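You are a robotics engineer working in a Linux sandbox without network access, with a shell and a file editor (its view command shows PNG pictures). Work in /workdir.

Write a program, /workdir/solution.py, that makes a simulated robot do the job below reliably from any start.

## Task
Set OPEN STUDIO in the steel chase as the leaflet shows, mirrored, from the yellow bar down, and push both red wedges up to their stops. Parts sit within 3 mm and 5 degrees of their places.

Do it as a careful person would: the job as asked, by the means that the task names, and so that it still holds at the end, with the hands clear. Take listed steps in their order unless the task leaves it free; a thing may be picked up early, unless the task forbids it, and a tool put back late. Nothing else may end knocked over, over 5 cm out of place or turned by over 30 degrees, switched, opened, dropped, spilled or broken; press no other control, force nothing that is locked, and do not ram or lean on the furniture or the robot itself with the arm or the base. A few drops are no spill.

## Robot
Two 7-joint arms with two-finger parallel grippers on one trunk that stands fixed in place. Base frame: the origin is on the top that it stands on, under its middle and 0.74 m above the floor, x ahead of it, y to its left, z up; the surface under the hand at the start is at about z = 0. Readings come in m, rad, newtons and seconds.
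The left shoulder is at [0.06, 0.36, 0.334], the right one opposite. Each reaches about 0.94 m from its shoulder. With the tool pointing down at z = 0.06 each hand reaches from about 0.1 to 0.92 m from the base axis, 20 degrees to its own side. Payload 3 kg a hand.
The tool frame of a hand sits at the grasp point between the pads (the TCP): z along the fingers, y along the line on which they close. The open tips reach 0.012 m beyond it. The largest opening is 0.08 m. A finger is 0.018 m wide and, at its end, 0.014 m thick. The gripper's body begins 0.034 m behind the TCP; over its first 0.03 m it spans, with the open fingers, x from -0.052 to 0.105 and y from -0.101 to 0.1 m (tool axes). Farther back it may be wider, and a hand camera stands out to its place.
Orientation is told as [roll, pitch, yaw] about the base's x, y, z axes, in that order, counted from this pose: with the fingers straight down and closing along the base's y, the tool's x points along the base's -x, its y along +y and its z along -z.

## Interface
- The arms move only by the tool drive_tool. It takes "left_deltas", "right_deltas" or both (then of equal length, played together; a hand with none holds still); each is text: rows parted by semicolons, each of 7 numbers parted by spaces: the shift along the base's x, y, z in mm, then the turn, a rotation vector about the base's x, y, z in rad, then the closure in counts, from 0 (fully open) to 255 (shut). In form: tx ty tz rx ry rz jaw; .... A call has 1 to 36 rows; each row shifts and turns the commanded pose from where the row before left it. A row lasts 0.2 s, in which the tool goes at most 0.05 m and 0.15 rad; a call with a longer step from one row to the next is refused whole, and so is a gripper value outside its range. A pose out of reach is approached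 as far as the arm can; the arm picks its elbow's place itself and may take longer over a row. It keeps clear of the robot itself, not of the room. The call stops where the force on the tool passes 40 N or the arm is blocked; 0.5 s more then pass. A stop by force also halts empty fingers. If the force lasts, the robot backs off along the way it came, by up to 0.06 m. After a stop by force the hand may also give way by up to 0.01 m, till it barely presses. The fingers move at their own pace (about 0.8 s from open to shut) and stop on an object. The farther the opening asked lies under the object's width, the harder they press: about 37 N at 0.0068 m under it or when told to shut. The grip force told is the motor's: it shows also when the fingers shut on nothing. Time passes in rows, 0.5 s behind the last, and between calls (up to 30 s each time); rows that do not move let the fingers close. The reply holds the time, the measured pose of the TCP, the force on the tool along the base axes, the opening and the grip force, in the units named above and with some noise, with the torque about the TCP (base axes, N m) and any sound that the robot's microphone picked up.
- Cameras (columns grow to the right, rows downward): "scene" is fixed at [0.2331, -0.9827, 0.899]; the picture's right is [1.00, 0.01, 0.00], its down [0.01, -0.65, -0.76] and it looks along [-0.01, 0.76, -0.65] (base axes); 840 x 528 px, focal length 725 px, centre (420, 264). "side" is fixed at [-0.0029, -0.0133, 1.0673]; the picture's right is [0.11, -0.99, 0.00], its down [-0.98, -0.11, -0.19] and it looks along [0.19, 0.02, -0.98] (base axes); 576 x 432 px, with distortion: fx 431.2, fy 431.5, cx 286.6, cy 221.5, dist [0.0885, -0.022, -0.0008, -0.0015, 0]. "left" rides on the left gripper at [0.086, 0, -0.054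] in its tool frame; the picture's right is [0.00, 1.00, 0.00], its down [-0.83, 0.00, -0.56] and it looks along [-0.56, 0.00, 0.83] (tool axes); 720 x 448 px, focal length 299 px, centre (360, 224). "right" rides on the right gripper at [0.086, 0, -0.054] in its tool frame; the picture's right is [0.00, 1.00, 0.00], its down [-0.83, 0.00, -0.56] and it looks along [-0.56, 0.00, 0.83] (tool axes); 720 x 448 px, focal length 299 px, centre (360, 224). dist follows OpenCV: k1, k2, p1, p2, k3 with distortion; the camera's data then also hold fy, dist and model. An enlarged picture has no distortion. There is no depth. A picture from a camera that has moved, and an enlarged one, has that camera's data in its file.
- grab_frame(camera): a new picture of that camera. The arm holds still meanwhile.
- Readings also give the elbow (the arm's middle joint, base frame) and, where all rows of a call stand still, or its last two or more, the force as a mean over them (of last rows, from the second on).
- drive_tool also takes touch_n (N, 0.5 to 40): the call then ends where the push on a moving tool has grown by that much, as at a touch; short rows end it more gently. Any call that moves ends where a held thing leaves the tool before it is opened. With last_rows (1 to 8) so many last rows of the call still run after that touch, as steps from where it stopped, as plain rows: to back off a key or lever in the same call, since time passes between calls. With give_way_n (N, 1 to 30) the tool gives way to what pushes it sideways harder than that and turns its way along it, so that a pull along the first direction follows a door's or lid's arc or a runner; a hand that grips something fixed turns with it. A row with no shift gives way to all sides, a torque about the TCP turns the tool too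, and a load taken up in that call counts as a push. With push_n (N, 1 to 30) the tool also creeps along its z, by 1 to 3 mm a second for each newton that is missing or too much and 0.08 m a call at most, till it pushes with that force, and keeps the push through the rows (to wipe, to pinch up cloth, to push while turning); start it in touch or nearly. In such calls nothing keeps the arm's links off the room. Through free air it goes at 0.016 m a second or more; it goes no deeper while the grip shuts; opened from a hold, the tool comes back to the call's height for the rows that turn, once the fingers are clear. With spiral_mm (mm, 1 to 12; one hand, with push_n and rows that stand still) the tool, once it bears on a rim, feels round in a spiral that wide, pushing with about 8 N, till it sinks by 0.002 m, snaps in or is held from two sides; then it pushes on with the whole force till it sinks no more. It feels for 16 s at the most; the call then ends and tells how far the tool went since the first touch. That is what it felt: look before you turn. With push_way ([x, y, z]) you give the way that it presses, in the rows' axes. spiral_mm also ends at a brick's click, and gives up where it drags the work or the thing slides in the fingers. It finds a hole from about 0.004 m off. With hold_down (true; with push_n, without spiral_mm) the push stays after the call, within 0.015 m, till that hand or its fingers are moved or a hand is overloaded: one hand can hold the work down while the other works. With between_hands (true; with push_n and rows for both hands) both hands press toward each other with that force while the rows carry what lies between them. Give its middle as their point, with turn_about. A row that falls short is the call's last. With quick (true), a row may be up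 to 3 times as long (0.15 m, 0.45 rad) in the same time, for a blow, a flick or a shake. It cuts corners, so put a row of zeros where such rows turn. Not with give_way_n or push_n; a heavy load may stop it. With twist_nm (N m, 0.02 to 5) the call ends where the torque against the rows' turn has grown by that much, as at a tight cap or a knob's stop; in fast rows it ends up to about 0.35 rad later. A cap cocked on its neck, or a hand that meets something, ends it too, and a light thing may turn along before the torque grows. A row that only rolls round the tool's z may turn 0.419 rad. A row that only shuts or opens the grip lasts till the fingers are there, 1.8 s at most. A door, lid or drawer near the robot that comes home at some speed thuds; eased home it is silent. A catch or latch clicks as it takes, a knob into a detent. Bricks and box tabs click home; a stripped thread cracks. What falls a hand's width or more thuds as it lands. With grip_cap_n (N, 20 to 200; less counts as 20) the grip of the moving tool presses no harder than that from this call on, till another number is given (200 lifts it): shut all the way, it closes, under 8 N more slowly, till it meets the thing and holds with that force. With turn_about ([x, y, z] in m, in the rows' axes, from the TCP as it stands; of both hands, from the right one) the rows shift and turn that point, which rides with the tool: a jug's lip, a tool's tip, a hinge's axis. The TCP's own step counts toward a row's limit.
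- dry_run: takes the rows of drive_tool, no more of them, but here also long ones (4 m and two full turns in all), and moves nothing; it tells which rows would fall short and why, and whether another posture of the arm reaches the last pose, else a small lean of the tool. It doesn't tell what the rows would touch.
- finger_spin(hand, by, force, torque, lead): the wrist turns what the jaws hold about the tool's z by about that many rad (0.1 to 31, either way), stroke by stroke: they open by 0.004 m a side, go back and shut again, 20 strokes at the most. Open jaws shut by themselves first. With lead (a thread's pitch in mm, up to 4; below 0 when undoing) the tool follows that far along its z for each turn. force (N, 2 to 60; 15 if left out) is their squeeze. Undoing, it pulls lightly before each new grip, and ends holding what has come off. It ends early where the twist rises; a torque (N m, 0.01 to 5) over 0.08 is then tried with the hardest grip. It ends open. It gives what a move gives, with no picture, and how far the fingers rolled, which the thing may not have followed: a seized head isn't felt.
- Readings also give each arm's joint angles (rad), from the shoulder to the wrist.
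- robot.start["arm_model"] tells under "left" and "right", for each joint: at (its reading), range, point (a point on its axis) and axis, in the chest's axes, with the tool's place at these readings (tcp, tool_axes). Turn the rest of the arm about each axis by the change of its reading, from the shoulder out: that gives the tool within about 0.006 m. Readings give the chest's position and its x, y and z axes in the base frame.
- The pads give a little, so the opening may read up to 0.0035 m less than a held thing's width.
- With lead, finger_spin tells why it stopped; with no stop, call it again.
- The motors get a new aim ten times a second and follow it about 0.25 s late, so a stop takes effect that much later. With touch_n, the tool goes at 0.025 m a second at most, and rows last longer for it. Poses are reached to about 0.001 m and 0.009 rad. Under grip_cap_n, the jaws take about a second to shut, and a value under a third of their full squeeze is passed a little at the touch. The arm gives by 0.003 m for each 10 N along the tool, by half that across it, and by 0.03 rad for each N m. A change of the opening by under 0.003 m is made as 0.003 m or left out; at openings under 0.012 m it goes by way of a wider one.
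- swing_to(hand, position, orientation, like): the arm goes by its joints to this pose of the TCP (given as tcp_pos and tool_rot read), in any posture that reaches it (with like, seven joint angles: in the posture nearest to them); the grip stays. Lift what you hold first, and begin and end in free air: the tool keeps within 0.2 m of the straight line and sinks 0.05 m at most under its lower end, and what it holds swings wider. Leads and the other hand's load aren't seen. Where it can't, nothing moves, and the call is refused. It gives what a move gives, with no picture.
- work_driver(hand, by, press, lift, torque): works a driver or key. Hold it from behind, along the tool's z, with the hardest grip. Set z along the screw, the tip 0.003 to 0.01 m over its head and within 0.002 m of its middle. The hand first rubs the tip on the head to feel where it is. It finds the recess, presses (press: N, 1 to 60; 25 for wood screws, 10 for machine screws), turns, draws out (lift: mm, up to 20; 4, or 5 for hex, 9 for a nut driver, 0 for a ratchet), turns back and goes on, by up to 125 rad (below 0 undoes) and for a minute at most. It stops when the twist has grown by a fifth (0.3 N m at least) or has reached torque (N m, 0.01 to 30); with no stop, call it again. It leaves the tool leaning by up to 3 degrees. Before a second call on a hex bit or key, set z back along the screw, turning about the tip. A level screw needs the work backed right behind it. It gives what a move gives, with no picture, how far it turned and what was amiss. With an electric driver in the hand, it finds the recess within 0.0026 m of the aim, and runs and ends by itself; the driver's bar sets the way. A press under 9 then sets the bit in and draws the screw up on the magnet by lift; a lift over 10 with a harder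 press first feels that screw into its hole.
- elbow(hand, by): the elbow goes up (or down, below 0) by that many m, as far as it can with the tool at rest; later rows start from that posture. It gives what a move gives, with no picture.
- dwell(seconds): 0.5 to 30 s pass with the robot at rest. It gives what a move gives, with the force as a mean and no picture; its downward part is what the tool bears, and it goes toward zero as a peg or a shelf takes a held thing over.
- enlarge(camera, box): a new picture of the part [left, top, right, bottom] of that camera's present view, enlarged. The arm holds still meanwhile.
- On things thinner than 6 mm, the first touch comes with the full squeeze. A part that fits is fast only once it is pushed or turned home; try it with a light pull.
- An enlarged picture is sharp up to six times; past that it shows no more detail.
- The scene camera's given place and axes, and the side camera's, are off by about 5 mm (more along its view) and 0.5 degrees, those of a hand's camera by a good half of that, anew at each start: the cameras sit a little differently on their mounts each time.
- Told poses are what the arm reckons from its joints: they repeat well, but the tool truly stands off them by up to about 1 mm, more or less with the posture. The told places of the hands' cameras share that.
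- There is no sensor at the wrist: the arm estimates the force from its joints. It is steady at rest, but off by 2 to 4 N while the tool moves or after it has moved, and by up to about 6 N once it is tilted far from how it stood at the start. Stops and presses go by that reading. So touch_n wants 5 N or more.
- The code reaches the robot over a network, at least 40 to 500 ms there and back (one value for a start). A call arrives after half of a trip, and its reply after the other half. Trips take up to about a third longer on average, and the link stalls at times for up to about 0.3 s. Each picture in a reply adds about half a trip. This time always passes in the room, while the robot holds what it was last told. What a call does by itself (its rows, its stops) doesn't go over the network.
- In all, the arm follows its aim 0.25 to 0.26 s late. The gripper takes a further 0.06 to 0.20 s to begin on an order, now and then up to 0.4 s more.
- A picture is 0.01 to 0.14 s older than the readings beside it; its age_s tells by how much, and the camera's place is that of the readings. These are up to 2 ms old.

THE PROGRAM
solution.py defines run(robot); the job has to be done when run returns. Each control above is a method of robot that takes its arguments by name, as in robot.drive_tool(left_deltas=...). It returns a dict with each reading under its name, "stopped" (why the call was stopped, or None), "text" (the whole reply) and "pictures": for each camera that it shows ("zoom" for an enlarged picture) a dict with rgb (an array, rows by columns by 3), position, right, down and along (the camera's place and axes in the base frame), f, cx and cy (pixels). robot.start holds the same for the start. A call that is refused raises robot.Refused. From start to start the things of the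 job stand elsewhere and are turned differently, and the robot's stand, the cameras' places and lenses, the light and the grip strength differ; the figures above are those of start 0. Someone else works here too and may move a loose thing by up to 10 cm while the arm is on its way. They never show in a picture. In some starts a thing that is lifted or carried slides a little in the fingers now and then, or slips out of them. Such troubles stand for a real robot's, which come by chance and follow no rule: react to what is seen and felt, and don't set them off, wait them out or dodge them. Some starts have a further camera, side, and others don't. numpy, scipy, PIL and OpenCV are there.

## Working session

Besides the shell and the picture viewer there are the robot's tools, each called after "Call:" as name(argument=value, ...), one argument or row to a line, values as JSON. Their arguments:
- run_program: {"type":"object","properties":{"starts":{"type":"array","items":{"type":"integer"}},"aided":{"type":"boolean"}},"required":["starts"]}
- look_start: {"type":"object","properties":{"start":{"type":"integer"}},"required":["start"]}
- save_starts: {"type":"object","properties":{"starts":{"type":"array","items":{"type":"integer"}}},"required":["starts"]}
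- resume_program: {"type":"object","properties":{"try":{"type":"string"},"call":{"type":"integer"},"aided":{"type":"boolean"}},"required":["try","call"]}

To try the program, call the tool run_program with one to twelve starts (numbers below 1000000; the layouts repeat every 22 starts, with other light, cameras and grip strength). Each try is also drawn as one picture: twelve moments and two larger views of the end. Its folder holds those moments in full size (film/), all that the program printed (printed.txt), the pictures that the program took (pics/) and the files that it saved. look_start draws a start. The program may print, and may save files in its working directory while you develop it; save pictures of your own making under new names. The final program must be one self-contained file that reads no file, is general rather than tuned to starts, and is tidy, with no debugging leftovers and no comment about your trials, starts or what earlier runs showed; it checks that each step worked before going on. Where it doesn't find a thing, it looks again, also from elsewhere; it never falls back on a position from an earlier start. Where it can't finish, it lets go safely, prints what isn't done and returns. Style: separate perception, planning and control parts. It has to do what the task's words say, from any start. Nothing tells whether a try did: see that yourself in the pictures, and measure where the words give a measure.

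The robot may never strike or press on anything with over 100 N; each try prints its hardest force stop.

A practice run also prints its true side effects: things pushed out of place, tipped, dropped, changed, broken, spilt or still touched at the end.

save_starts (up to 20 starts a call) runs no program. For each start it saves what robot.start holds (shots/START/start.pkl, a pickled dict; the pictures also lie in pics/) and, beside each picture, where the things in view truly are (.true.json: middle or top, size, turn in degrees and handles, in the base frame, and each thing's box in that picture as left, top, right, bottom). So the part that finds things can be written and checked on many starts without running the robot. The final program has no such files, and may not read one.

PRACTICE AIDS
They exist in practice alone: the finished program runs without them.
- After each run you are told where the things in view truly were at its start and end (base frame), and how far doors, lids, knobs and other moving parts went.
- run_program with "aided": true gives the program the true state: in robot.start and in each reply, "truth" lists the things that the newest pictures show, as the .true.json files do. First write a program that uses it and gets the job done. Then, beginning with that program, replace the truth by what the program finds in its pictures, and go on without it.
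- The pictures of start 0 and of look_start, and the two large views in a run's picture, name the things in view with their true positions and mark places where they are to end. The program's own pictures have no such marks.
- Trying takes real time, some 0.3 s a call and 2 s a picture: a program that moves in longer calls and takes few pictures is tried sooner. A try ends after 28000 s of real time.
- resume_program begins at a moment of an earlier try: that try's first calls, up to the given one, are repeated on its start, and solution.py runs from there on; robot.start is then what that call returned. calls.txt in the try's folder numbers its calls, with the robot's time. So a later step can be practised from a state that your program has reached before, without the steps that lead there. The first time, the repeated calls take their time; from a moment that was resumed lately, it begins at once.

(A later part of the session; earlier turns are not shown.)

```bash
cd /workdir; cat > stats.py <<'E'
import json,glob,pickle,numpy as np
for s in list(range(24))+[44]:
    d=pickle.load(open(f'shots/{s}/start.pkl','rb'))
    th={}
    for f in glob.glob(f'shots/{s}/pics/*.true.json'):
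        for t in json.load(open(f))['things']:
            th[(t['name'],tuple(t['centre']))]=t
    print('== start',s,'n',len(th),list(d['pictures']), 'L',d['left_tcp_pos'],'R',d['right_tcp_pos'])
    for c in d['pictures']:
        if c in('scene','side'): print('   ',c,d['pictures'][c]['position'],d['pictures'][c]['rgb'].shape,d['pictures'][c]['f'])
    print('   ','; '.join(f"{t['name'].replace('letter ','').replace(' sort','')[:7]} {t['centre'][0]:.2f},{t['centre'][1]:.2f},{t['centre'][2]:.3f} t{t['tilt']}" for k,t in sorted(th.items())))
E
python3 stats.py
```

```text
== start 0 n 16 ['scene', 'right', 'left', 'side'] L [0.5923, 0.243, 0.2682] R [0.5447, -0.2783, 0.2559]
    scene [ 0.2331 -0.9827  0.899 ] (528, 840, 3) 725.3
    side [-0.0029 -0.0133  1.0673] (432, 576, 3) 431.2
    d 0.43,0.27,0.024 t0; e 0.12,0.17,0.012 t0; i 0.14,0.01,0.012 t0; n 0.38,0.44,0.018 t17; o 0.36,0.32,0.024 t0; o 0.44,0.16,0.024 t0; p 0.47,0.36,0.020 t19; s 0.43,0.05,0.024 t0; t 0.15,0.27,0.014 t90; u 0.35,0.20,0.024 t0; quoin w 0.32,-0.32,0.017 t21; quoin w 0.39,-0.24,0.023 t0; reglet  0.14,-0.23,0.008 t0; spacing 0.40,-0.07,0.021 t0; spacing 0.41,-0.15,0.021 t0; stepped 0.27,-0.18,0.019 t0
== start 1 n 16 ['scene', 'right', 'left', 'side'] L [0.4749, 0.3688, 0.3136] R [0.5768, -0.0319, 0.2852]
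    scene [-0.126  -0.2725  0.916 ] (528, 840, 3) 518.0
    side [ 0.5737 -0.4986  0.7286] (432, 576, 3) 447.4
    d 0.39,0.36,0.024 t0; e 0.13,0.24,0.012 t0; i 0.15,0.02,0.006 t90; n 0.32,0.49,0.024 t0; o 0.28,0.36,0.024 t0; o 0.35,0.42,0.024 t0; p 0.47,0.43,0.021 t23; s 0.44,0.28,0.024 t0; t 0.23,0.53,0.020 t20; u 0.31,0.30,0.024 t0; quoin w 0.44,-0.19,0.023 t0; quoin w 0.48,-0.13,0.018 t20; reglet  0.13,-0.09,0.008 t0; spacing 0.33,0.03,0.021 t0; spacing 0.43,0.20,0.021 t0; stepped 0.33,-0.19,0.019 t180
== start 2 n 16 ['scene', 'right', 'left', 'side'] L [0.4466, 0.3384, 0.3108] R [0.5589, -0.1165, 0.3357]
    scene [-0.1443 -0.248   0.9131] (528, 840, 3) 537.3
    side [ 0.2697 -0.9212  0.8347] (432, 576, 3) 581.5
    d 0.44,0.35,0.024 t0; e 0.13,0.15,0.012 t0; i 0.16,0.53,0.012 t0; n 0.49,0.41,0.012 t0; o 0.32,0.51,0.024 t0; o 0.33,0.37,0.024 t0; p 0.41,0.41,0.024 t0; s 0.48,0.08,0.016 t28; t 0.20,0.29,0.024 t0; u 0.48,0.18,0.012 t0; quoin w 0.32,-0.22,0.017 t22; quoin w 0.46,-0.07,0.023 t0; reglet  0.16,-0.11,0.015 t14; spacing 0.29,0.03,0.021 t0; spacing 0.46,-0.00,0.021 t0; stepped 0.27,-0.08,0.019 t0
== start 3 n 16 ['scene', 'right', 'left', 'side'] L [0.5713, -0.037, 0.2732] R [0.6947, -0.3601, 0.272]
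    scene [0.6069 0.9685 0.8652] (528, 840, 3) 725.3
    side [ 0.0629 -0.9203  0.6859] (432, 576, 3) 444.8
    d 0.47,-0.02,0.020 t19; e 0.14,0.21,0.012 t0; i 0.21,0.08,0.024 t0; n 0.32,0.24,0.019 t17; o 0.31,0.06,0.024 t0; o 0.40,0.10,0.024 t0; p 0.49,0.16,0.013 t90; s 0.39,-0.00,0.024 t0; t 0.15,0.02,0.012 t0; u 0.31,-0.00,0.024 t0; quoin w 0.34,-0.41,0.023 t0; quoin w 0.36,-0.49,0.023 t0; reglet  0.19,-0.28,0.020 t0; spacing 0.33,-0.34,0.021 t0; spacing 0.45,-0.21,0.021 t0; stepped 0.27,-0.38,0.019 t0
== start 4 n 16 ['scene', 'right', 'left', 'side'] L [0.562, 0.0465, 0.267] R [0.4792, -0.4141, 0.3429]
    scene [0.5021 0.6413 0.7848] (528, 840, 3) 602.3
    side [-0.0034  0.0446  1.1014] (432, 576, 3) 388.6
    d 0.48,0.08,0.012 t0; e 0.12,0.24,0.012 t0; i 0.13,-0.11,0.012 t0; n 0.32,0.22,0.024 t0; o 0.30,0.34,0.017 t25; o 0.31,0.16,0.024 t0; p 0.39,0.22,0.024 t0; s 0.45,-0.03,0.024 t0; t 0.15,0.14,0.017 t14; u 0.29,0.09,0.024 t0; quoin w 0.27,-0.40,0.023 t0; quoin w 0.42,-0.36,0.023 t0; reglet  0.12,-0.24,0.015 t5; spacing 0.29,-0.16,0.021 t0; spacing 0.34,-0.24,0.021 t0; stepped 0.30,-0.32,0.019 t0
== start 5 n 16 ['scene', 'right', 'left', 'side'] L [0.6297, 0.2886, 0.3346] R [0.5612, -0.3111, 0.3541]
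    scene [0.4698 0.7885 0.6179] (528, 840, 3) 634.6
    side [-0.1914 -0.0828  1.3369] (432, 576, 3) 581.5
    d 0.41,0.24,0.024 t0; e 0.23,0.16,0.024 t0; i 0.15,-0.18,0.012 t0; n 0.32,0.29,0.024 t0; o 0.38,0.16,0.024 t0; o 0.45,0.34,0.024 t0; p 0.48,0.26,0.018 t16; s 0.47,0.15,0.020 t21; t 0.15,0.19,0.012 t0; u 0.43,0.02,0.024 t0; quoin w 0.33,-0.32,0.023 t0; quoin w 0.43,-0.28,0.023 t0; reglet  0.21,-0.23,0.020 t0; spacing 0.34,-0.17,0.021 t0; spacing 0.44,-0.09,0.021 t0; stepped 0.27,-0.23,0.019 t0
== start 6 n 16 ['scene', 'right', 'left', 'side'] L [0.5906, 0.24, 0.2639] R [0.5421, -0.2318, 0.3431]
    scene [-0.1     0.0111  0.8868] (528, 840, 3) 336.5
    side [ 0.1613 -0.6619  0.7738] (432, 576, 3) 527.3
    d 0.32,0.19,0.024 t0; e 0.15,0.23,0.012 t0; i 0.15,0.03,0.012 t0; n 0.45,0.38,0.024 t0; o 0.32,0.34,0.024 t0; o 0.40,0.26,0.024 t0; p 0.29,0.41,0.024 t0; s 0.47,0.11,0.019 t20; t 0.16,0.16,0.012 t0; u 0.47,0.18,0.020 t19; quoin w 0.43,-0.33,0.014 t90; quoin w 0.47,-0.22,0.018 t29; reglet  0.13,-0.10,0.008 t0; spacing 0.32,-0.14,0.021 t0; spacing 0.43,-0.08,0.021 t0; stepped 0.27,-0.18,0.019 t0
== start 7 n 16 ['scene', 'right', 'left', 'side'] L [0.5767, 0.3518, 0.3349] R [0.4755, -0.2062, 0.349]
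    scene [ 0.1936 -0.5812  0.7973] (528, 840, 3) 686.8
    side [-0.0458 -0.087   1.0365] (432, 576, 3) 331.5
    d 0.30,0.19,0.024 t0; e 0.12,0.14,0.012 t0; i 0.16,0.25,0.006 t90; n 0.31,0.38,0.024 t0; o 0.31,0.32,0.024 t0; o 0.37,0.24,0.024 t0; p 0.34,0.45,0.013 t90; s 0.46,0.24,0.024 t0; t 0.20,0.43,0.022 t24; u 0.46,0.03,0.024 t0; quoin w 0.32,-0.27,0.023 t0; quoin w 0.46,-0.19,0.023 t0; reglet  0.12,-0.11,0.008 t0; spacing 0.39,-0.17,0.021 t0; spacing 0.41,-0.08,0.021 t0; stepped 0.27,-0.18,0.019 t0
== start 8 n 16 ['scene', 'right', 'left', 'side'] L [0.5406, 0.4319, 0.3568] R [0.5682, -0.118, 0.3327]
    scene [ 0.5159 -0.8267  0.9389] (528, 840, 3) 725.3
    side [-0.0236 -0.3206  0.9313] (432, 576, 3) 399.1
    d 0.45,0.19,0.024 t0; e 0.13,0.22,0.012 t0; i 0.15,0.11,0.012 t0; n 0.49,0.42,0.016 t90; o 0.29,0.45,0.024 t0; o 0.32,0.37,0.024 t0; p 0.39,0.42,0.024 t0; s 0.41,0.30,0.024 t0; t 0.15,0.50,0.012 t0; u 0.31,0.30,0.024 t0; quoin w 0.39,-0.22,0.018 t21; quoin w 0.40,-0.13,0.023 t0; reglet  0.16,-0.07,0.008 t0; spacing 0.44,0.11,0.021 t0; spacing 0.45,0.06,0.021 t0; stepped 0.27,-0.08,0.019 t0
== start 9 n 16 ['scene', 'right', 'left', 'side'] L [0.6237, 0.2157, 0.2989] R [0.5494, -0.1871, 0.2619]
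    scene [0.3143 0.7914 0.747 ] (528, 840, 3) 570.1
    side [-0.0408  0.0068  1.0567] (432, 576, 3) 377.1
    d 0.36,0.21,0.024 t0; e 0.13,0.19,0.012 t0; i 0.15,0.01,0.006 t90; n 0.31,0.44,0.019 t15; o 0.31,0.32,0.024 t0; o 0.47,0.05,0.020 t24; p 0.43,0.31,0.024 t0; s 0.47,0.21,0.020 t20; t 0.23,0.25,0.024 t0; u 0.30,-0.12,0.024 t0; quoin w 0.35,-0.23,0.023 t0; quoin w 0.42,-0.31,0.018 t26; reglet  0.16,-0.16,0.008 t0; spacing 0.42,-0.15,0.021 t0; spacing 0.48,-0.06,0.011 t90; stepped 0.28,-0.31,0.016 t19
== start 10 n 16 ['scene', 'right', 'left', 'side'] L [0.5328, 0.1709, 0.2831] R [0.6946, -0.3602, 0.2833]
    scene [ 0.7157 -0.7087  1.2457] (528, 840, 3) 725.3
    side [0.0254 0.011  1.1119] (432, 576, 3) 457.7
    d 0.47,0.10,0.012 t0; e 0.14,0.08,0.012 t0; i 0.22,0.14,0.024 t0; n 0.29,0.28,0.024 t0; o 0.31,0.22,0.024 t0; o 0.44,-0.10,0.024 t0; p 0.48,0.27,0.018 t19; s 0.42,0.15,0.024 t0; t 0.15,0.28,0.014 t90; u 0.45,0.00,0.024 t0; quoin w 0.29,-0.41,0.018 t23; quoin w 0.47,-0.33,0.017 t26; reglet  0.12,-0.17,0.008 t0; spacing 0.39,-0.16,0.021 t0; spacing 0.47,-0.20,0.017 t24; stepped 0.27,-0.28,0.019 t0
== start 11 n 16 ['scene', 'right', 'left', 'side'] L [0.4437, 0.5044, 0.3286] R [0.6461, 0.0015, 0.3581]
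    scene [0.0887 0.8629 0.7979] (528, 840, 3) 570.9
    side [ 0.4836 -0.5375  0.7979] (432, 576, 3) 461.7
    d 0.39,0.39,0.024 t0; e 0.22,0.54,0.018 t18; i 0.18,0.05,0.024 t0; n 0.29,0.49,0.024 t0; o 0.31,0.36,0.024 t0; o 0.31,0.42,0.024 t0; p 0.37,0.54,0.018 t18; s 0.44,0.24,0.024 t0; t 0.23,0.37,0.024 t0; u 0.49,0.31,0.015 t90; quoin w 0.34,-0.11,0.023 t0; quoin w 0.39,-0.23,0.014 t90; reglet  0.17,-0.13,0.019 t9; spacing 0.36,-0.02,0.021 t0; spacing 0.42,0.18,0.021 t0; stepped 0.46,-0.15,0.019 t0
== start 12 n 16 ['scene', 'right', 'left', 'side'] L [0.5471, 0.3469, 0.3215] R [0.5812, -0.0415, 0.2873]
    scene [0.4666 0.8667 0.7229] (528, 840, 3) 679.6
    side [-0.2272 -0.3963  0.7779] (432, 576, 3) 528.0
    d 0.40,0.30,0.024 t0; e 0.16,0.23,0.018 t15; i 0.14,0.50,0.012 t0; n 0.39,0.41,0.024 t0; o 0.31,0.42,0.024 t0; o 0.47,0.34,0.020 t23; p 0.46,0.42,0.024 t0; s 0.43,0.07,0.024 t0; t 0.22,0.36,0.024 t0; u 0.44,0.20,0.024 t0; quoin w 0.31,-0.20,0.023 t0; quoin w 0.46,-0.08,0.023 t0; reglet  0.14,-0.02,0.008 t0; spacing 0.36,-0.04,0.021 t0; spacing 0.43,0.13,0.021 t0; stepped 0.45,-0.18,0.019 t0
== start 13 n 16 ['scene', 'right', 'left', 'side'] L [0.4699, 0.2448, 0.2863] R [0.5234, -0.2141, 0.3376]
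    scene [0.1138 0.6589 0.8632] (528, 840, 3) 522.1
    side [0.0492 0.0136 1.0787] (432, 576, 3) 428.3
    d 0.44,0.25,0.024 t0; e 0.13,0.13,0.012 t0; i 0.14,0.01,0.012 t0; n 0.46,0.33,0.024 t0; o 0.31,0.42,0.024 t0; o 0.32,0.25,0.024 t0; p 0.31,0.33,0.024 t0; s 0.43,0.11,0.024 t0; t 0.22,0.24,0.024 t0; u 0.42,-0.03,0.024 t0; quoin w 0.28,-0.22,0.023 t0; quoin w 0.40,-0.22,0.023 t0; reglet  0.16,-0.13,0.018 t8; spacing 0.27,-0.09,0.021 t0; spacing 0.47,-0.15,0.016 t19; stepped 0.31,-0.30,0.019 t0
== start 14 n 16 ['scene', 'right', 'left', 'side'] L [0.5579, 0.0459, 0.334] R [0.4272, -0.464, 0.359]
    scene [0.2938 0.6934 0.7727] (528, 840, 3) 578.2
    side [-0.6008 -1.5635  1.5453] (432, 576, 3) 581.5
    d 0.43,-0.12,0.024 t0; e 0.13,0.04,0.012 t0; i 0.21,0.32,0.024 t0; n 0.28,0.34,0.018 t15; o 0.36,0.14,0.024 t0; o 0.38,0.21,0.024 t0; p 0.48,0.23,0.018 t16; s 0.47,-0.01,0.020 t21; t 0.14,0.25,0.012 t0; u 0.43,0.10,0.024 t0; quoin w 0.38,-0.36,0.023 t0; quoin w 0.48,-0.39,0.011 t0; reglet  0.15,-0.17,0.017 t7; spacing 0.36,-0.26,0.021 t0; spacing 0.49,-0.18,0.011 t90; stepped 0.27,-0.37,0.019 t0
== start 15 n 16 ['scene', 'right', 'left', 'side'] L [0.5636, 0.163, 0.3582] R [0.4518, -0.3632, 0.3484]
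    scene [0.2943 1.5153 1.0383] (528, 840, 3) 725.3
    side [-0.8232 -2.2176  1.5784] (432, 576, 3) 581.5
    d 0.45,0.16,0.024 t0; e 0.16,0.14,0.018 t17; i 0.16,0.05,0.012 t78; n 0.38,0.26,0.024 t0; o 0.29,0.23,0.024 t0; o 0.38,0.39,0.018 t15; p 0.48,0.32,0.018 t17; s 0.42,-0.02,0.024 t0; t 0.21,0.34,0.024 t0; u 0.38,0.14,0.024 t0; quoin w 0.33,-0.35,0.023 t0; quoin w 0.42,-0.24,0.023 t0; reglet  0.14,-0.15,0.015 t7; spacing 0.36,-0.21,0.021 t0; spacing 0.45,0.09,0.021 t0; stepped 0.45,-0.34,0.019 t0
== start 16 n 16 ['scene', 'right', 'left', 'side'] L [0.5406, 0.429, 0.2782] R [0.6025, -0.0565, 0.2685]
    scene [-0.1868 -0.2217  0.865 ] (528, 840, 3) 531.4
    side [0.2637 0.7236 0.8648] (432, 576, 3) 437.6
    d 0.44,0.37,0.024 t0; e 0.12,0.18,0.012 t0; i 0.18,0.30,0.024 t0; n 0.31,0.48,0.024 t0; o 0.31,0.36,0.024 t0; o 0.35,0.41,0.024 t0; p 0.47,0.45,0.021 t25; s 0.34,0.29,0.024 t0; t 0.14,0.49,0.012 t0; u 0.49,0.07,0.015 t90; quoin w 0.34,-0.18,0.023 t0; quoin w 0.41,-0.17,0.023 t0; reglet  0.19,-0.11,0.020 t0; spacing 0.33,-0.05,0.021 t0; spacing 0.47,0.01,0.017 t22; stepped 0.27,-0.08,0.019 t0
== start 17 n 16 ['scene', 'right', 'left', 'side'] L [0.4965, 0.2944, 0.3253] R [0.5492, -0.1092, 0.2659]
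    scene [ 0.4214 -0.7034  0.6307] (528, 840, 3) 565.9
    side [0.0591 0.7134 0.7703] (432, 576, 3) 479.6
    d 0.45,0.27,0.024 t0; e 0.17,0.26,0.020 t24; i 0.14,0.19,0.012 t0; n 0.37,0.31,0.024 t0; o 0.29,0.43,0.021 t23; o 0.31,0.26,0.024 t0; p 0.48,0.35,0.013 t90; s 0.37,0.19,0.024 t0; t 0.22,0.41,0.024 t0; u 0.47,0.04,0.019 t22; quoin w 0.41,-0.30,0.023 t0; quoin w 0.43,-0.17,0.023 t0; reglet  0.16,-0.16,0.017 t8; spacing 0.34,-0.14,0.021 t0; spacing 0.48,-0.06,0.016 t17; stepped 0.30,-0.28,0.019 t0
== start 18 n 16 ['scene', 'right', 'left', 'side'] L [0.4941, 0.3873, 0.2684] R [0.5548, -0.1341, 0.3171]
    scene [ 0.3769 -0.6107  0.7028] (528, 840, 3) 598.7
    side [0.0721 0.9431 0.7029] (432, 576, 3) 483.5
    d 0.47,0.31,0.020 t20; e 0.15,0.21,0.017 t13; i 0.13,0.45,0.012 t0; n 0.29,0.54,0.019 t16; o 0.28,0.30,0.024 t0; o 0.36,0.41,0.024 t0; p 0.47,0.43,0.021 t24; s 0.49,0.18,0.014 t90; t 0.15,0.52,0.014 t90; u 0.43,0.05,0.024 t0; quoin w 0.33,-0.08,0.023 t0; quoin w 0.46,-0.21,0.019 t37; reglet  0.14,-0.12,0.005 t90; spacing 0.30,0.03,0.021 t0; spacing 0.34,0.33,0.021 t0; stepped 0.27,-0.08,0.019 t0
== start 19 n 16 ['scene', 'right', 'left', 'side'] L [0.5601, 0.0157, 0.2778] R [0.4132, -0.3876, 0.308]
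    scene [0.3328 0.6337 0.843 ] (528, 840, 3) 651.0
    side [-0.0349  0.0356  1.0976] (432, 576, 3) 465.2
    d 0.45,0.08,0.024 t0; e 0.12,0.05,0.012 t0; i 0.13,-0.09,0.012 t0; n 0.35,0.34,0.017 t28; o 0.31,0.22,0.024 t0; o 0.32,0.13,0.024 t0; p 0.46,0.20,0.024 t0; s 0.40,-0.21,0.024 t0; t 0.19,0.29,0.024 t0; u 0.43,-0.05,0.024 t0; quoin w 0.29,-0.29,0.023 t0; quoin w 0.46,-0.41,0.018 t27; reglet  0.19,-0.17,0.020 t0; spacing 0.44,-0.10,0.021 t0; spacing 0.47,-0.15,0.018 t23; stepped 0.26,-0.40,0.019 t0
== start 20 n 16 ['scene', 'right', 'left', 'side'] L [0.4943, 0.4582, 0.2895] R [0.6377, -0.0885, 0.2961]
    scene [0.1659 1.1194 1.0043] (528, 840, 3) 725.3
    side [-0.1574 -0.3694  0.7774] (432, 576, 3) 484.9
    d 0.47,0.20,0.021 t21; e 0.16,0.21,0.019 t16; i 0.14,0.11,0.012 t0; n 0.43,0.41,0.024 t0; o 0.25,0.30,0.024 t0; o 0.36,0.41,0.024 t0; p 0.30,0.54,0.018 t15; s 0.47,0.31,0.021 t21; t 0.12,0.46,0.012 t0; u 0.37,0.30,0.024 t0; quoin w 0.31,-0.21,0.020 t33; quoin w 0.41,-0.18,0.023 t0; reglet  0.16,-0.06,0.017 t7; spacing 0.32,-0.03,0.021 t0; spacing 0.39,-0.06,0.021 t0; stepped 0.27,-0.08,0.019 t0
== start 21 n 16 ['scene', 'right', 'left', 'side'] L [0.36, 0.5227, 0.2685] R [0.558, 0.0436, 0.3222]
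    scene [0.8375 0.699  0.6354] (528, 840, 3) 692.6
    side [-0.4089 -0.519   0.4672] (432, 576, 3) 515.5
    d 0.39,0.32,0.024 t0; e 0.15,0.52,0.017 t15; i 0.13,0.45,0.012 t0; n 0.27,0.50,0.024 t0; o 0.31,0.42,0.024 t0; o 0.49,0.25,0.016 t90; p 0.44,0.43,0.024 t0; s 0.45,0.12,0.024 t0; t 0.14,0.23,0.012 t0; u 0.26,0.29,0.024 t0; quoin w 0.27,-0.07,0.023 t0; quoin w 0.49,-0.16,0.012 t90; reglet  0.14,0.02,0.008 t0; spacing 0.32,-0.01,0.021 t0; spacing 0.45,0.07,0.021 t0; stepped 0.30,-0.19,0.019 t0
== start 22 n 16 ['scene', 'right', 'left', 'side'] L [0.5712, 0.1904, 0.2822] R [0.5364, -0.2725, 0.2499]
    scene [0.187  0.7886 0.7325] (528, 840, 3) 557.0
    side [ 0.0332 -0.1962  1.0393] (432, 576, 3) 379.8
    d 0.43,0.27,0.024 t0; e 0.12,0.17,0.012 t0; i 0.14,0.01,0.012 t0; n 0.38,0.44,0.018 t17; o 0.36,0.32,0.024 t0; o 0.44,0.16,0.024 t0; p 0.47,0.36,0.020 t19; s 0.43,0.05,0.024 t0; t 0.15,0.27,0.014 t90; u 0.35,0.20,0.024 t0; quoin w 0.32,-0.32,0.017 t21; quoin w 0.39,-0.24,0.023 t0; reglet  0.14,-0.23,0.008 t0; spacing 0.40,-0.07,0.021 t0; spacing 0.41,-0.15,0.021 t0; stepped 0.27,-0.18,0.019 t0
== start 23 n 16 ['scene', 'right', 'left', 'side'] L [0.4556, 0.4938, 0.342] R [0.5592, -0.001, 0.3422]
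    scene [-0.1458 -0.3078  0.8929] (528, 840, 3) 497.8
    side [ 0.5589 -0.452   0.7892] (432, 576, 3) 454.1
    d 0.39,0.36,0.024 t0; e 0.13,0.24,0.012 t0; i 0.15,0.02,0.006 t90; n 0.32,0.49,0.024 t0; o 0.28,0.36,0.024 t0; o 0.35,0.42,0.024 t0; p 0.47,0.43,0.021 t23; s 0.44,0.28,0.024 t0; t 0.23,0.53,0.020 t20; u 0.31,0.30,0.024 t0; quoin w 0.44,-0.19,0.023 t0; quoin w 0.48,-0.13,0.018 t20; reglet  0.13,-0.09,0.008 t0; spacing 0.33,0.03,0.021 t0; spacing 0.43,0.20,0.021 t0; stepped 0.33,-0.20,0.019 t180
== start 44 n 16 ['scene', 'right', 'left', 'side'] L [0.4997, 0.1395, 0.3585] R [0.5801, -0.2285, 0.2746]
    scene [0.4934 0.7135 0.7674] (528, 840, 3) 520.7
    side [-0.1807 -0.3492  0.8936] (432, 576, 3) 404.3
    d 0.43,0.27,0.024 t0; e 0.12,0.17,0.012 t0; i 0.14,0.01,0.012 t0; n 0.38,0.44,0.018 t17; o 0.36,0.32,0.024 t0; o 0.44,0.16,0.024 t0; p 0.47,0.36,0.020 t19; s 0.43,0.05,0.024 t0; t 0.15,0.27,0.014 t90; u 0.35,0.20,0.024 t0; quoin w 0.32,-0.32,0.017 t21; quoin w 0.39,-0.24,0.023 t0; reglet  0.14,-0.23,0.008 t0; spacing 0.40,-0.07,0.021 t0; spacing 0.41,-0.15,0.021 t0; stepped 0.27,-0.18,0.019 t0
```

```bash
cd /workdir; cat > solution.py <<'E'
import numpy as np, pickle
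from scipy.spatial.transform import Rotation as Rot
def go(robot, st, hand, pos, rpy, jaw=0):
    p=np.array(st[hand+'_tcp_pos']); R=Rot.from_euler('xyz',st[hand+'_tool_rot'])
    dp=np.array(pos)-p; dr=(Rot.from_euler('xyz',rpy)*R.inv()).as_rotvec()
    n=int(max(1,np.ceil(np.linalg.norm(dp)/0.04),np.ceil(np.linalg.norm(dr)/0.13)))
    row=' '.join(f'{v:.4f}' for v in list(dp*1000/n)+list(dr/n))+f' {jaw}'
    r=robot.drive_tool(**{hand+'_deltas':';'.join([row]*n)})
    print(r['text']); print(list(r.keys()), list(r['pictures']))
    return r
def run(robot):
    st=robot.start
    st=go(robot,st,'left',[0.42,0.10,0.27],[0,0,0])
    r=robot.grab_frame(camera='left')
    print(r['text']); print(list(r.keys()), list(r['pictures']))
    for box in ([120,100,360,250],[360,100,600,250],[120,220,360,370],[360,220,600,370]):
        r=robot.enlarge(camera='left',box=box)
        print(r['text']); print({k:(v.shape if k=='rgb' else v) for k,v in r['pictures']['zoom'].items()})
    st=go(robot,st,'left',[0.36,0.06,0.25],[0,0.597,0])
    r=robot.grab_frame(camera='left')
    r=robot.enlarge(camera='left',box=[180,112,540,336])
    r=robot.enlarge(camera='left',box=[0,0,720,448])
E
```

```text
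(no output)
```

Call:
run_program(
  starts=[0],
  aided=true,
)

```text
start 0: the program ran to its end; ended at 10 s after 10 calls; force stops 0; side effects: none; picture: runs/004_start0/film.png
truly, at the start (base frame, m): spacing block middle [0.409, -0.148, 0.021], turned -80.0 degrees; letter o sort middle [0.437, 0.163, 0.024], turned 94.0 degrees; letter p sort middle [0.473, 0.356, 0.02], turned 129.0 degrees; letter e sort middle [0.123, 0.172, 0.012], turned -171.0 degrees; letter n sort middle [0.379, 0.439, 0.018], turned -120.0 degrees; spacing block middle [0.397, -0.068, 0.021], turned -115.0 degrees; letter s sort middle [0.43, 0.051, 0.024], turned -4.0 degrees; letter t sort middle [0.153, 0.269, 0.014], turned 157.0 degrees; letter u sort middle [0.351, 0.197, 0.024], turned -169.0 degrees; letter d sort middle [0.433, 0.273, 0.024], turned 156.0 degrees; letter i sort middle [0.143, 0.012, 0.012], turned 50.0 degrees; letter o sort middle [0.36, 0.316, 0.024], turned 115.0 degrees; reglet strip middle [0.139, -0.231, 0.008], turned 71.0 degrees; stepped foot stick middle [0.272, -0.18, 0.019], turned -90.0 degrees; quoin wedge middle [0.386, -0.242, 0.023], turned 145.0 degrees; quoin wedge middle [0.323, -0.321, 0.017], turned 72.0 degrees
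truly, at the end (base frame, m): spacing block middle [0.409, -0.148, 0.021], turned -80.0 degrees; letter o sort middle [0.437, 0.163, 0.024], turned 94.0 degrees; letter p sort middle [0.473, 0.356, 0.02], turned 129.0 degrees; letter e sort middle [0.123, 0.172, 0.012], turned -171.0 degrees; letter n sort middle [0.379, 0.439, 0.018], turned -120.0 degrees; spacing block middle [0.397, -0.068, 0.021], turned -115.0 degrees; letter s sort middle [0.43, 0.051, 0.024], turned -4.0 degrees; letter t sort middle [0.153, 0.269, 0.014], turned 157.0 degrees; letter u sort middle [0.351, 0.197, 0.024], turned -169.0 degrees; letter d sort middle [0.433, 0.273, 0.024], turned 156.0 degrees; letter i sort middle [0.143, 0.012, 0.012], turned 50.0 degrees; letter o sort middle [0.36, 0.316, 0.024], turned 115.0 degrees; reglet strip middle [0.139, -0.231, 0.008], turned 71.0 degrees; stepped foot stick middle [0.272, -0.18, 0.019], turned -90.0 degrees; quoin wedge middle [0.386, -0.242, 0.023], turned 145.0 degrees; quoin wedge middle [0.323, -0.321, 0.017], turned 72.0 degrees
s'] []
taken
['stopped', 'text', 'taken', 'truth', 'pictures'] ['left']
2.99 times; it has an f, cx and cy of its own
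{'position': array([0.3354, 0.1009, 0.3239]), 'right': array([ 2.8e-03,  1.0e+00, -4.0e-04]), 'down': array([ 0.8271, -0.0021,  0.5622]), 'along': array([ 0.5622, -0.0019, -0.8271]), 'f': 892.9, 'cx': 718.4, 'cy': 370.3, 'age_s': 0.041, 'rgb': (448, 720, 3)}
2.99 times; it has an f, cx and cy of its own
{'position': array([0.3354, 0.1009, 0.3239]), 'right': array([ 2.8e-03,  1.0e+00, -4.0e-04]), 'down': array([ 0.827 , -0.0021,  0.5622]), 'along': array([ 0.5622, -0.0019, -0.827 ]), 'f': 892.9, 'cx': 1.6, 'cy': 370.3, 'age_s': 0.036, 'rgb': (448, 720, 3)}
2.99 times; it has an f, cx and cy of its own
{'position': array([0.3354, 0.1009, 0.3239]), 'right': array([ 2.8e-03,  1.0e+00, -4.0e-04]), 'down': array([ 0.827 , -0.0021,  0.5622]), 'along': array([ 0.5622, -0.0019, -0.8271]), 'f': 892.9, 'cx': 718.4, 'cy': 11.9, 'age_s': 0.025, 'rgb': (448, 720, 3)}
2.99 times; it has an f, cx and cy of its own
{'position': array([0.3353, 0.1009, 0.3239]), 'right': array([ 2.7e-03,  1.0e+00, -4.0e-04]), 'down': array([ 0.827 , -0.0021,  0.5622]), 'along': array([ 0.5622, -0.0019, -0.8271]), 'f': 892.9, 'cx': 1.6, 'cy': 11.9, 'age_s': 0.021, 'rgb': (448, 720, 3)}
time: 7.6
left_tcp_pos: [0.3605, 0.0592, 0.2503]
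left_tool_rot: [-0.005, 0.599, 0.0]
left_ft_force: [0.2, -0.7, -1.0]
left_wrist_torque: [0.2, -0.23, -0.08]
left_grip_width: 0.0801
left_gripper_force: 0.0
left_joint angles: [0.36, 0.024, 0.276, 2.244, 0.346, 1.384, 0.485]
left_elbow: [0.1342, 0.308, 0.648]
right_tcp_pos: [0.5447, -0.2783, 0.2559]
right_tool_rot: [0.0, 0.0, 0.0]
right_ft_force: [0.1, 0.1, 0.2]
right_wrist_torque: [0.0, 0.01, -0.01]
right_grip_width: 0.0801
right_gripper_force: 0.0
right_joint angles: [0.099, -0.068, 0.068, 2.361, 0.005, 0.848, 0.162]
right_elbow: [0.1199, -0.3479, 0.655]
left joints allow a turn about the tool's z of: [4.014, -1.571]
chest position: [-0.0, 0.0001, 0.3341]
chest axes: [[1.0, 0.0, 0.0], [0.0, 1.0, 0.0], [0.0, 0.0, 1.0]]
['stopped', 'text', 'time', 'left_tcp_pos', 'left_tool_rot', 'left_ft_force', 'left_wrist_torque', 'left_grip_width', 'left_gripper_force', 'left_joint angles', 'left_elbow', 'right_tcp_pos', 'right_tool_rot', 'right_ft_force', 'right_wrist_torque', 'right_grip_width', 'right_gripper_force', 'right_joint angles', 'right_elbow', "left joints allow a turn about the tool's z of", 'chest position', 'chest axes', 'truth', 'pictures'] []
```

```bash
cd /workdir; ls -R runs/004_start0; cat runs/004_start0/calls.txt; head -c 2500 runs/004_start0/printed.txt
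```

```text
runs/004_start0:
calls.txt
film
film.png
pics
printed.txt
solution.py

runs/004_start0/film:
00_0s.png
01_0s.png
02_0s.png
03_5s.png
04_5s.png
05_5s.png
06_5s.png
07_5s.png
08_5s.png
09_10s.png
10_10s.png
11_10s.png

runs/004_start0/pics:
000_left.json
000_left.png
000_right.json
000_right.png
000_scene.json
000_scene.png
000_side.json
000_side.png
002_left.json
002_left.png
003_zoom.json
003_zoom.png
004_zoom.json
004_zoom.png
005_zoom.json
005_zoom.png
006_zoom.json
006_zoom.png
009_left.json
009_left.png
010_zoom.json
010_zoom.png
011_zoom.json
011_zoom.png
1 2.0 s drive_tool
2 2.5 s grab_frame
3 3.3 s enlarge
4 3.9 s enlarge
5 4.7 s enlarge
6 5.3 s enlarge
7 7.6 s drive_tool
8 8.2 s grab_frame
9 9.0 s enlarge
10 9.7 s enlarge
time: 2.0
left_tcp_pos: [0.4195, 0.1005, 0.2698]
left_tool_rot: [0.002, -0.002, -0.002]
left_ft_force: [0.1, -0.3, -0.2]
left_wrist_torque: [0.16, -0.07, -0.06]
left_grip_width: 0.0801
left_gripper_force: 0.2
left_joint angles: [0.326, -0.241, 0.297, 2.499, 0.087, 0.874, 0.557]
left_elbow: [0.0539, 0.3371, 0.66]
right_tcp_pos: [0.5447, -0.2783, 0.2558]
right_tool_rot: [0.0, 0.0, 0.0]
right_ft_force: [0.0, 0.0, 0.0]
right_wrist_torque: [-0.01, -0.01, 0.0]
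right_grip_width: 0.0801
right_gripper_force: 0.2
right_joint angles: [0.099, -0.068, 0.068, 2.361, 0.005, 0.848, 0.162]
right_elbow: [0.1199, -0.3479, 0.655]
left joints allow a turn about the tool's z of: [4.363, -1.571]
chest position: [-0.0, 0.0001, 0.3341]
chest axes: [[1.0, 0.0, 0.0], [0.0, 1.0, 0.0], [0.0, 0.0, 1.0]]
['stopped', 'text', 'time', 'left_tcp_pos', 'left_tool_rot', 'left_ft_force', 'left_wrist_torque', 'left_grip_width', 'left_gripper_force', 'left_joint angles', 'left_elbow', 'right_tcp_pos', 'right_tool_rot', 'right_ft_force', 'right_wrist_torque', 'right_grip_width', 'right_gripper_force', 'right_joint angles', 'right_elbow', "left joints allow a turn about the tool's z of", 'chest position', 'chest axes', 'truth', 'pictures'] []
taken
['stopped', 'text', 'taken', 'truth', 'pictures'] ['left']
2.99 times; it has an f, cx and cy of its own
{'position': array([0.3354, 0.1009, 0.3239]), 'right': array([ 2.8e-03,  1.0e+00, -4.0e-04]), 'down': array([ 0.8271, -0.0021,  0.5622]), 'along': array([ 0.5622, -0.0019, -0.8271]), 'f': 892.9, 'cx': 718.4, 'cy': 370.3, 'age_s': 0.041, 'rgb': (448, 720, 3)}
2.99 times; it has an f, cx and cy of its own
{'position': array([0.3354, 0.1009, 0.3239]), 'right': array([ 2.8e-03,  1.0e+00, -4.0e-04]), 'down': array([ 0.827 , -0.0021,  0.5622]), 'along': array([ 0.5622, -0.0019, -0.827 ]), 'f': 892.9, 'cx': 1.6, 'cy': 370.3, 'age_s': 0.036, 'rgb': (448, 720, 3)}
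2.99 times; it has an f, cx and cy of its own
{'position': array([0.3354, 0.1009, 0.3239]), 'right': array([ 2.8e-03,  1.0e+00, -4.0e-04]), 'down': array([ 0.827 , -0.0021,  0.5622]), 'along': array([ 0.5622, -0.0019, -0.8271]), 'f': 892.9, 'cx': 718.4, 'cy': 11.9, 'age_s': 0.025, 'rgb': (448, 720, 3)}
2.99 times; it has an f, cx and cy of its own
{'position': array([0.3353, 0.1009, 0.3239]), 'right': array([ 2.7e-03,  1.0e+00, -4.0e-04]), 'down': array([ 0.827 , -0.0021,  0.5622]), 'along': array([ 0.5622, -0.0019, -0.8271]), 'f': 892.9, 'cx': 1.6, 'cy': 11.9, 'age_s': 0.021, 'rgb': (448, 720, 3)}
```

View /workdir/runs/004_start0/film.png

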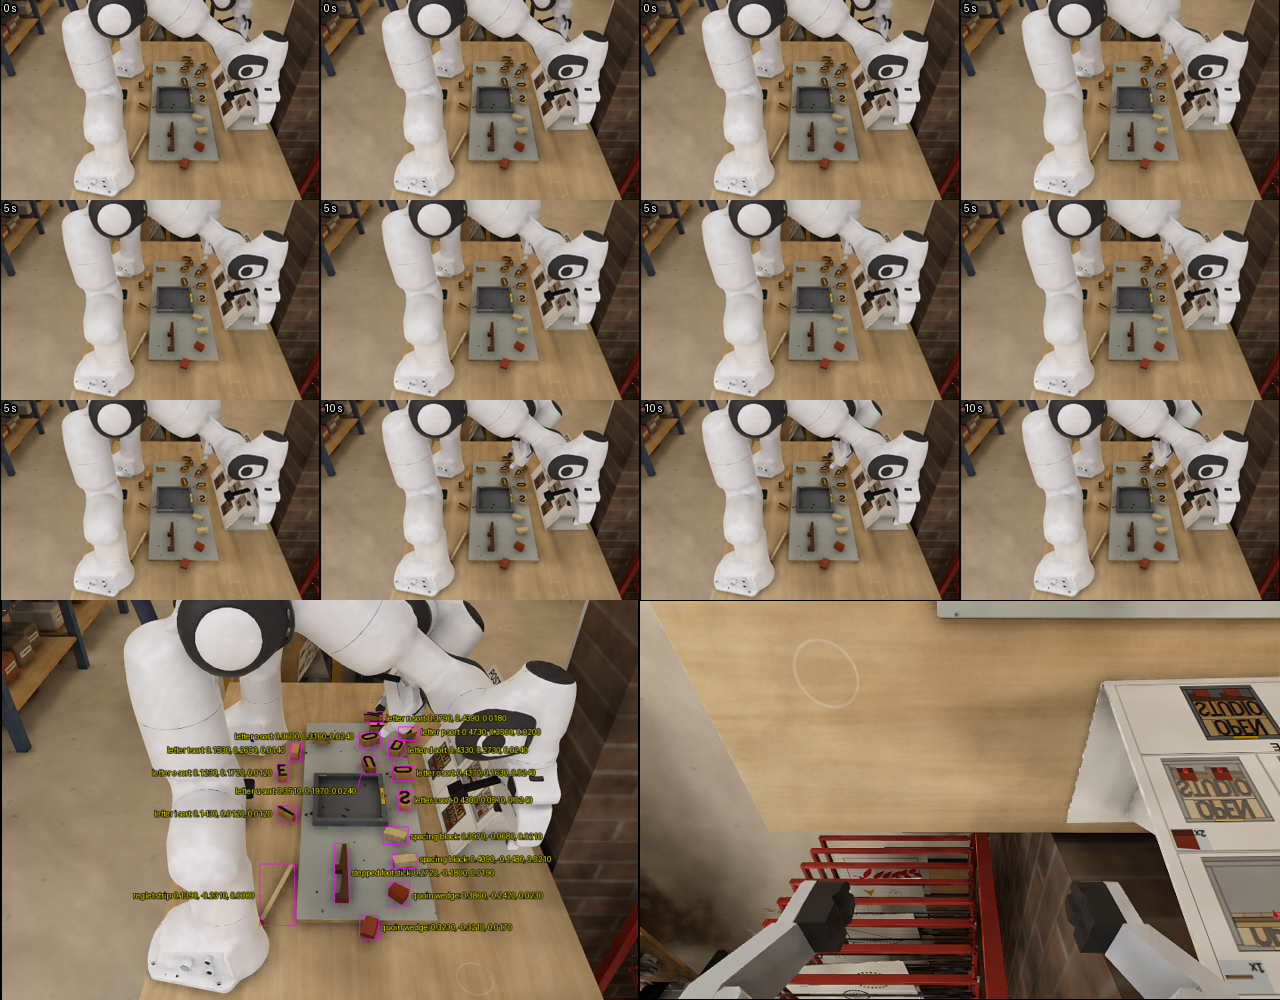

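```bash
cd /workdir; cat > mont.py <<'E'
import sys,cv2,numpy as np
def mont(files,out,cols=2,rot=False,scale=1):
    ims=[cv2.imread(f) if isinstance(f,str) else f for f in files]
    if rot: ims=[i[::-1,::-1] for i in ims]
    if scale!=1: ims=[cv2.resize(i,None,fx=scale,fy=scale,interpolation=cv2.INTER_AREA) for i in ims]
    h=max(i.shape[0] for i in ims); w=max(i.shape[1] for i in ims)
    rows=(len(ims)+cols-1)//cols
    M=np.zeros((rows*h,cols*w,3),np.uint8)
    for k,i in enumerate(ims): M[k//cols*h:k//cols*h+i.shape[0],k%cols*w:k%cols*w+i.shape[1]]=i
    cv2.imwrite(out,M)
if __name__=='__main__':
    mont(sys.argv[5:],sys.argv[1],int(sys.argv[2]),sys.argv[3]=='1',float(sys.argv[4]))
E
P=runs/004_start0/pics; python3 mont.py pics/a.png 2 1 1 $P/006_zoom.png $P/005_zoom.png $P/004_zoom.png $P/003_zoom.png;  python3 mont.py pics/b.png 2 1 1 $P/002_left.png $P/009_left.png $P/010_zoom.png $P/011_zoom.png
```

```text
(no output)
```

View /workdir/pics/a.png

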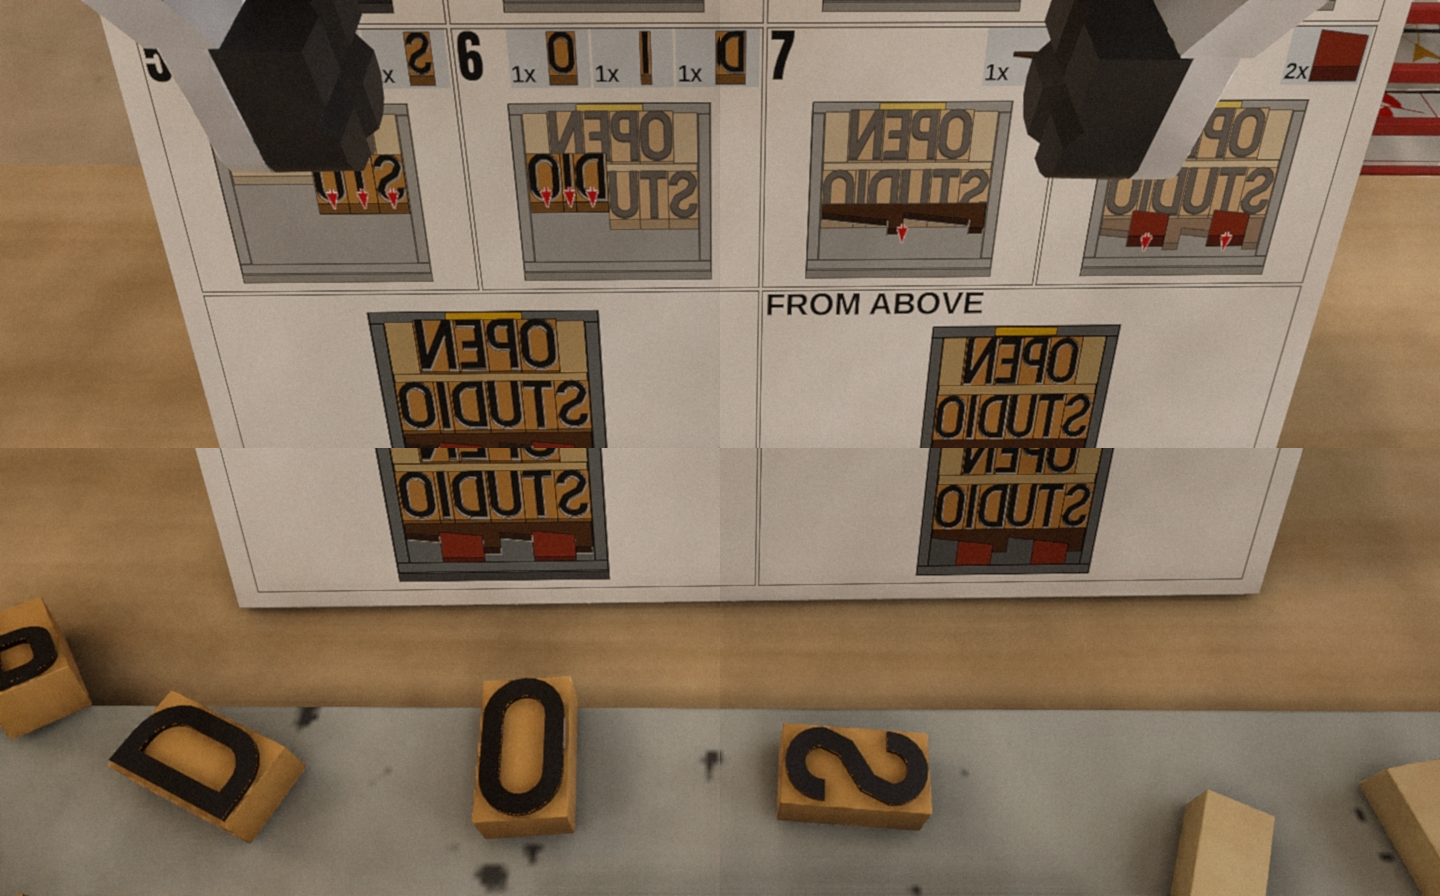

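View /workdir/pics/b.png

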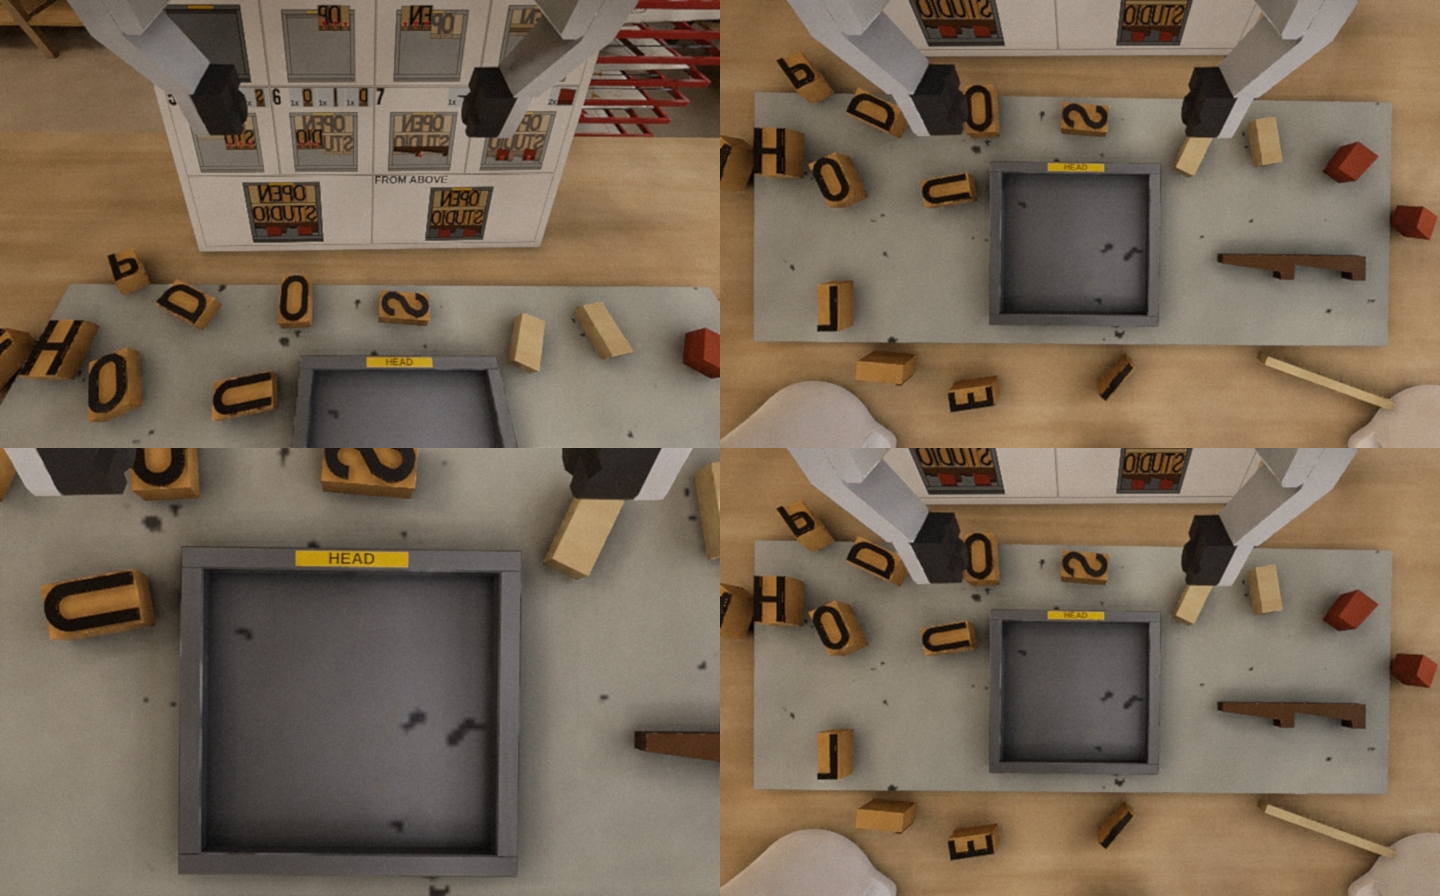

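```bash
cd /workdir; cat > solution.py <<'E'
import numpy as np, pickle
from scipy.spatial.transform import Rotation as Rot
def go(robot, st, hand, pos, rpy, jaw=0):
    p=np.array(st[hand+'_tcp_pos']); R=Rot.from_euler('xyz',st[hand+'_tool_rot'])
    dp=np.array(pos)-p; dr=(Rot.from_euler('xyz',rpy)*R.inv()).as_rotvec()
    n=int(max(1,np.ceil(np.linalg.norm(dp)/0.04),np.ceil(np.linalg.norm(dr)/0.13)))
    row=' '.join(f'{v:.4f}' for v in list(dp*1000/n)+list(dr/n))+f' {jaw}'
    r=robot.drive_tool(**{hand+'_deltas':';'.join([row]*n)})
    print(r['text'][:300])
    return r
def zoom(robot,hand,P,z):
    c=robot.grab_frame(camera=hand)['pictures'][hand]
    d=np.array(P)-c['position']; w=d@c['along']
    u=c['cx']+c['f']*(d@c['right'])/w; v=c['cy']+c['f']*(d@c['down'])/w
    return robot.enlarge(camera=hand,box=[int(u-360/z),int(v-224/z),int(u+360/z),int(v+224/z)])
def run(robot):
    st=robot.start
    st=go(robot,st,'right',[0.40,-0.30,0.30],[0,0,0])
    st=go(robot,st,'left',[0.48,0.08,0.35],[0,-0.45,0])
    r=robot.grab_frame(camera='left')
    for v in (40,130,220):
      for u in (200,360):
        r=robot.enlarge(camera='left',box=[u,v,u+160,v+100])
    st=go(robot,st,'left',[0.40,0.30,0.30],[0,0,0])
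    st=go(robot,st,'right',[0.31,-0.18,0.17],[0,0.597,0])
    zoom(robot,'right',[0.272,-0.18,0.026],2.2)
    st=go(robot,st,'right',[0.425,-0.242,0.15],[0,0.597,0])
    zoom(robot,'right',[0.386,-0.242,0.034],5)
    st=go(robot,st,'right',[0.30,-0.242,0.10],[0,0,0])
    zoom(robot,'right',[0.386,-0.242,0.024],5)
    st=go(robot,st,'right',[0.20,-0.18,0.12],[0,0,0])
    zoom(robot,'right',[0.272,-0.18,0.02],2.2)
    st=go(robot,st,'right',[0.31,0.06,0.19],[0,0.597,0])
    zoom(robot,'right',[0.29,0.06,0.03],1.6)
    st=go(robot,st,'right',[0.25,0.06,0.12],[0,0,0])
    zoom(robot,'right',[0.29,0.06,0.03],1.6)
E
```

```text
(no output)
```

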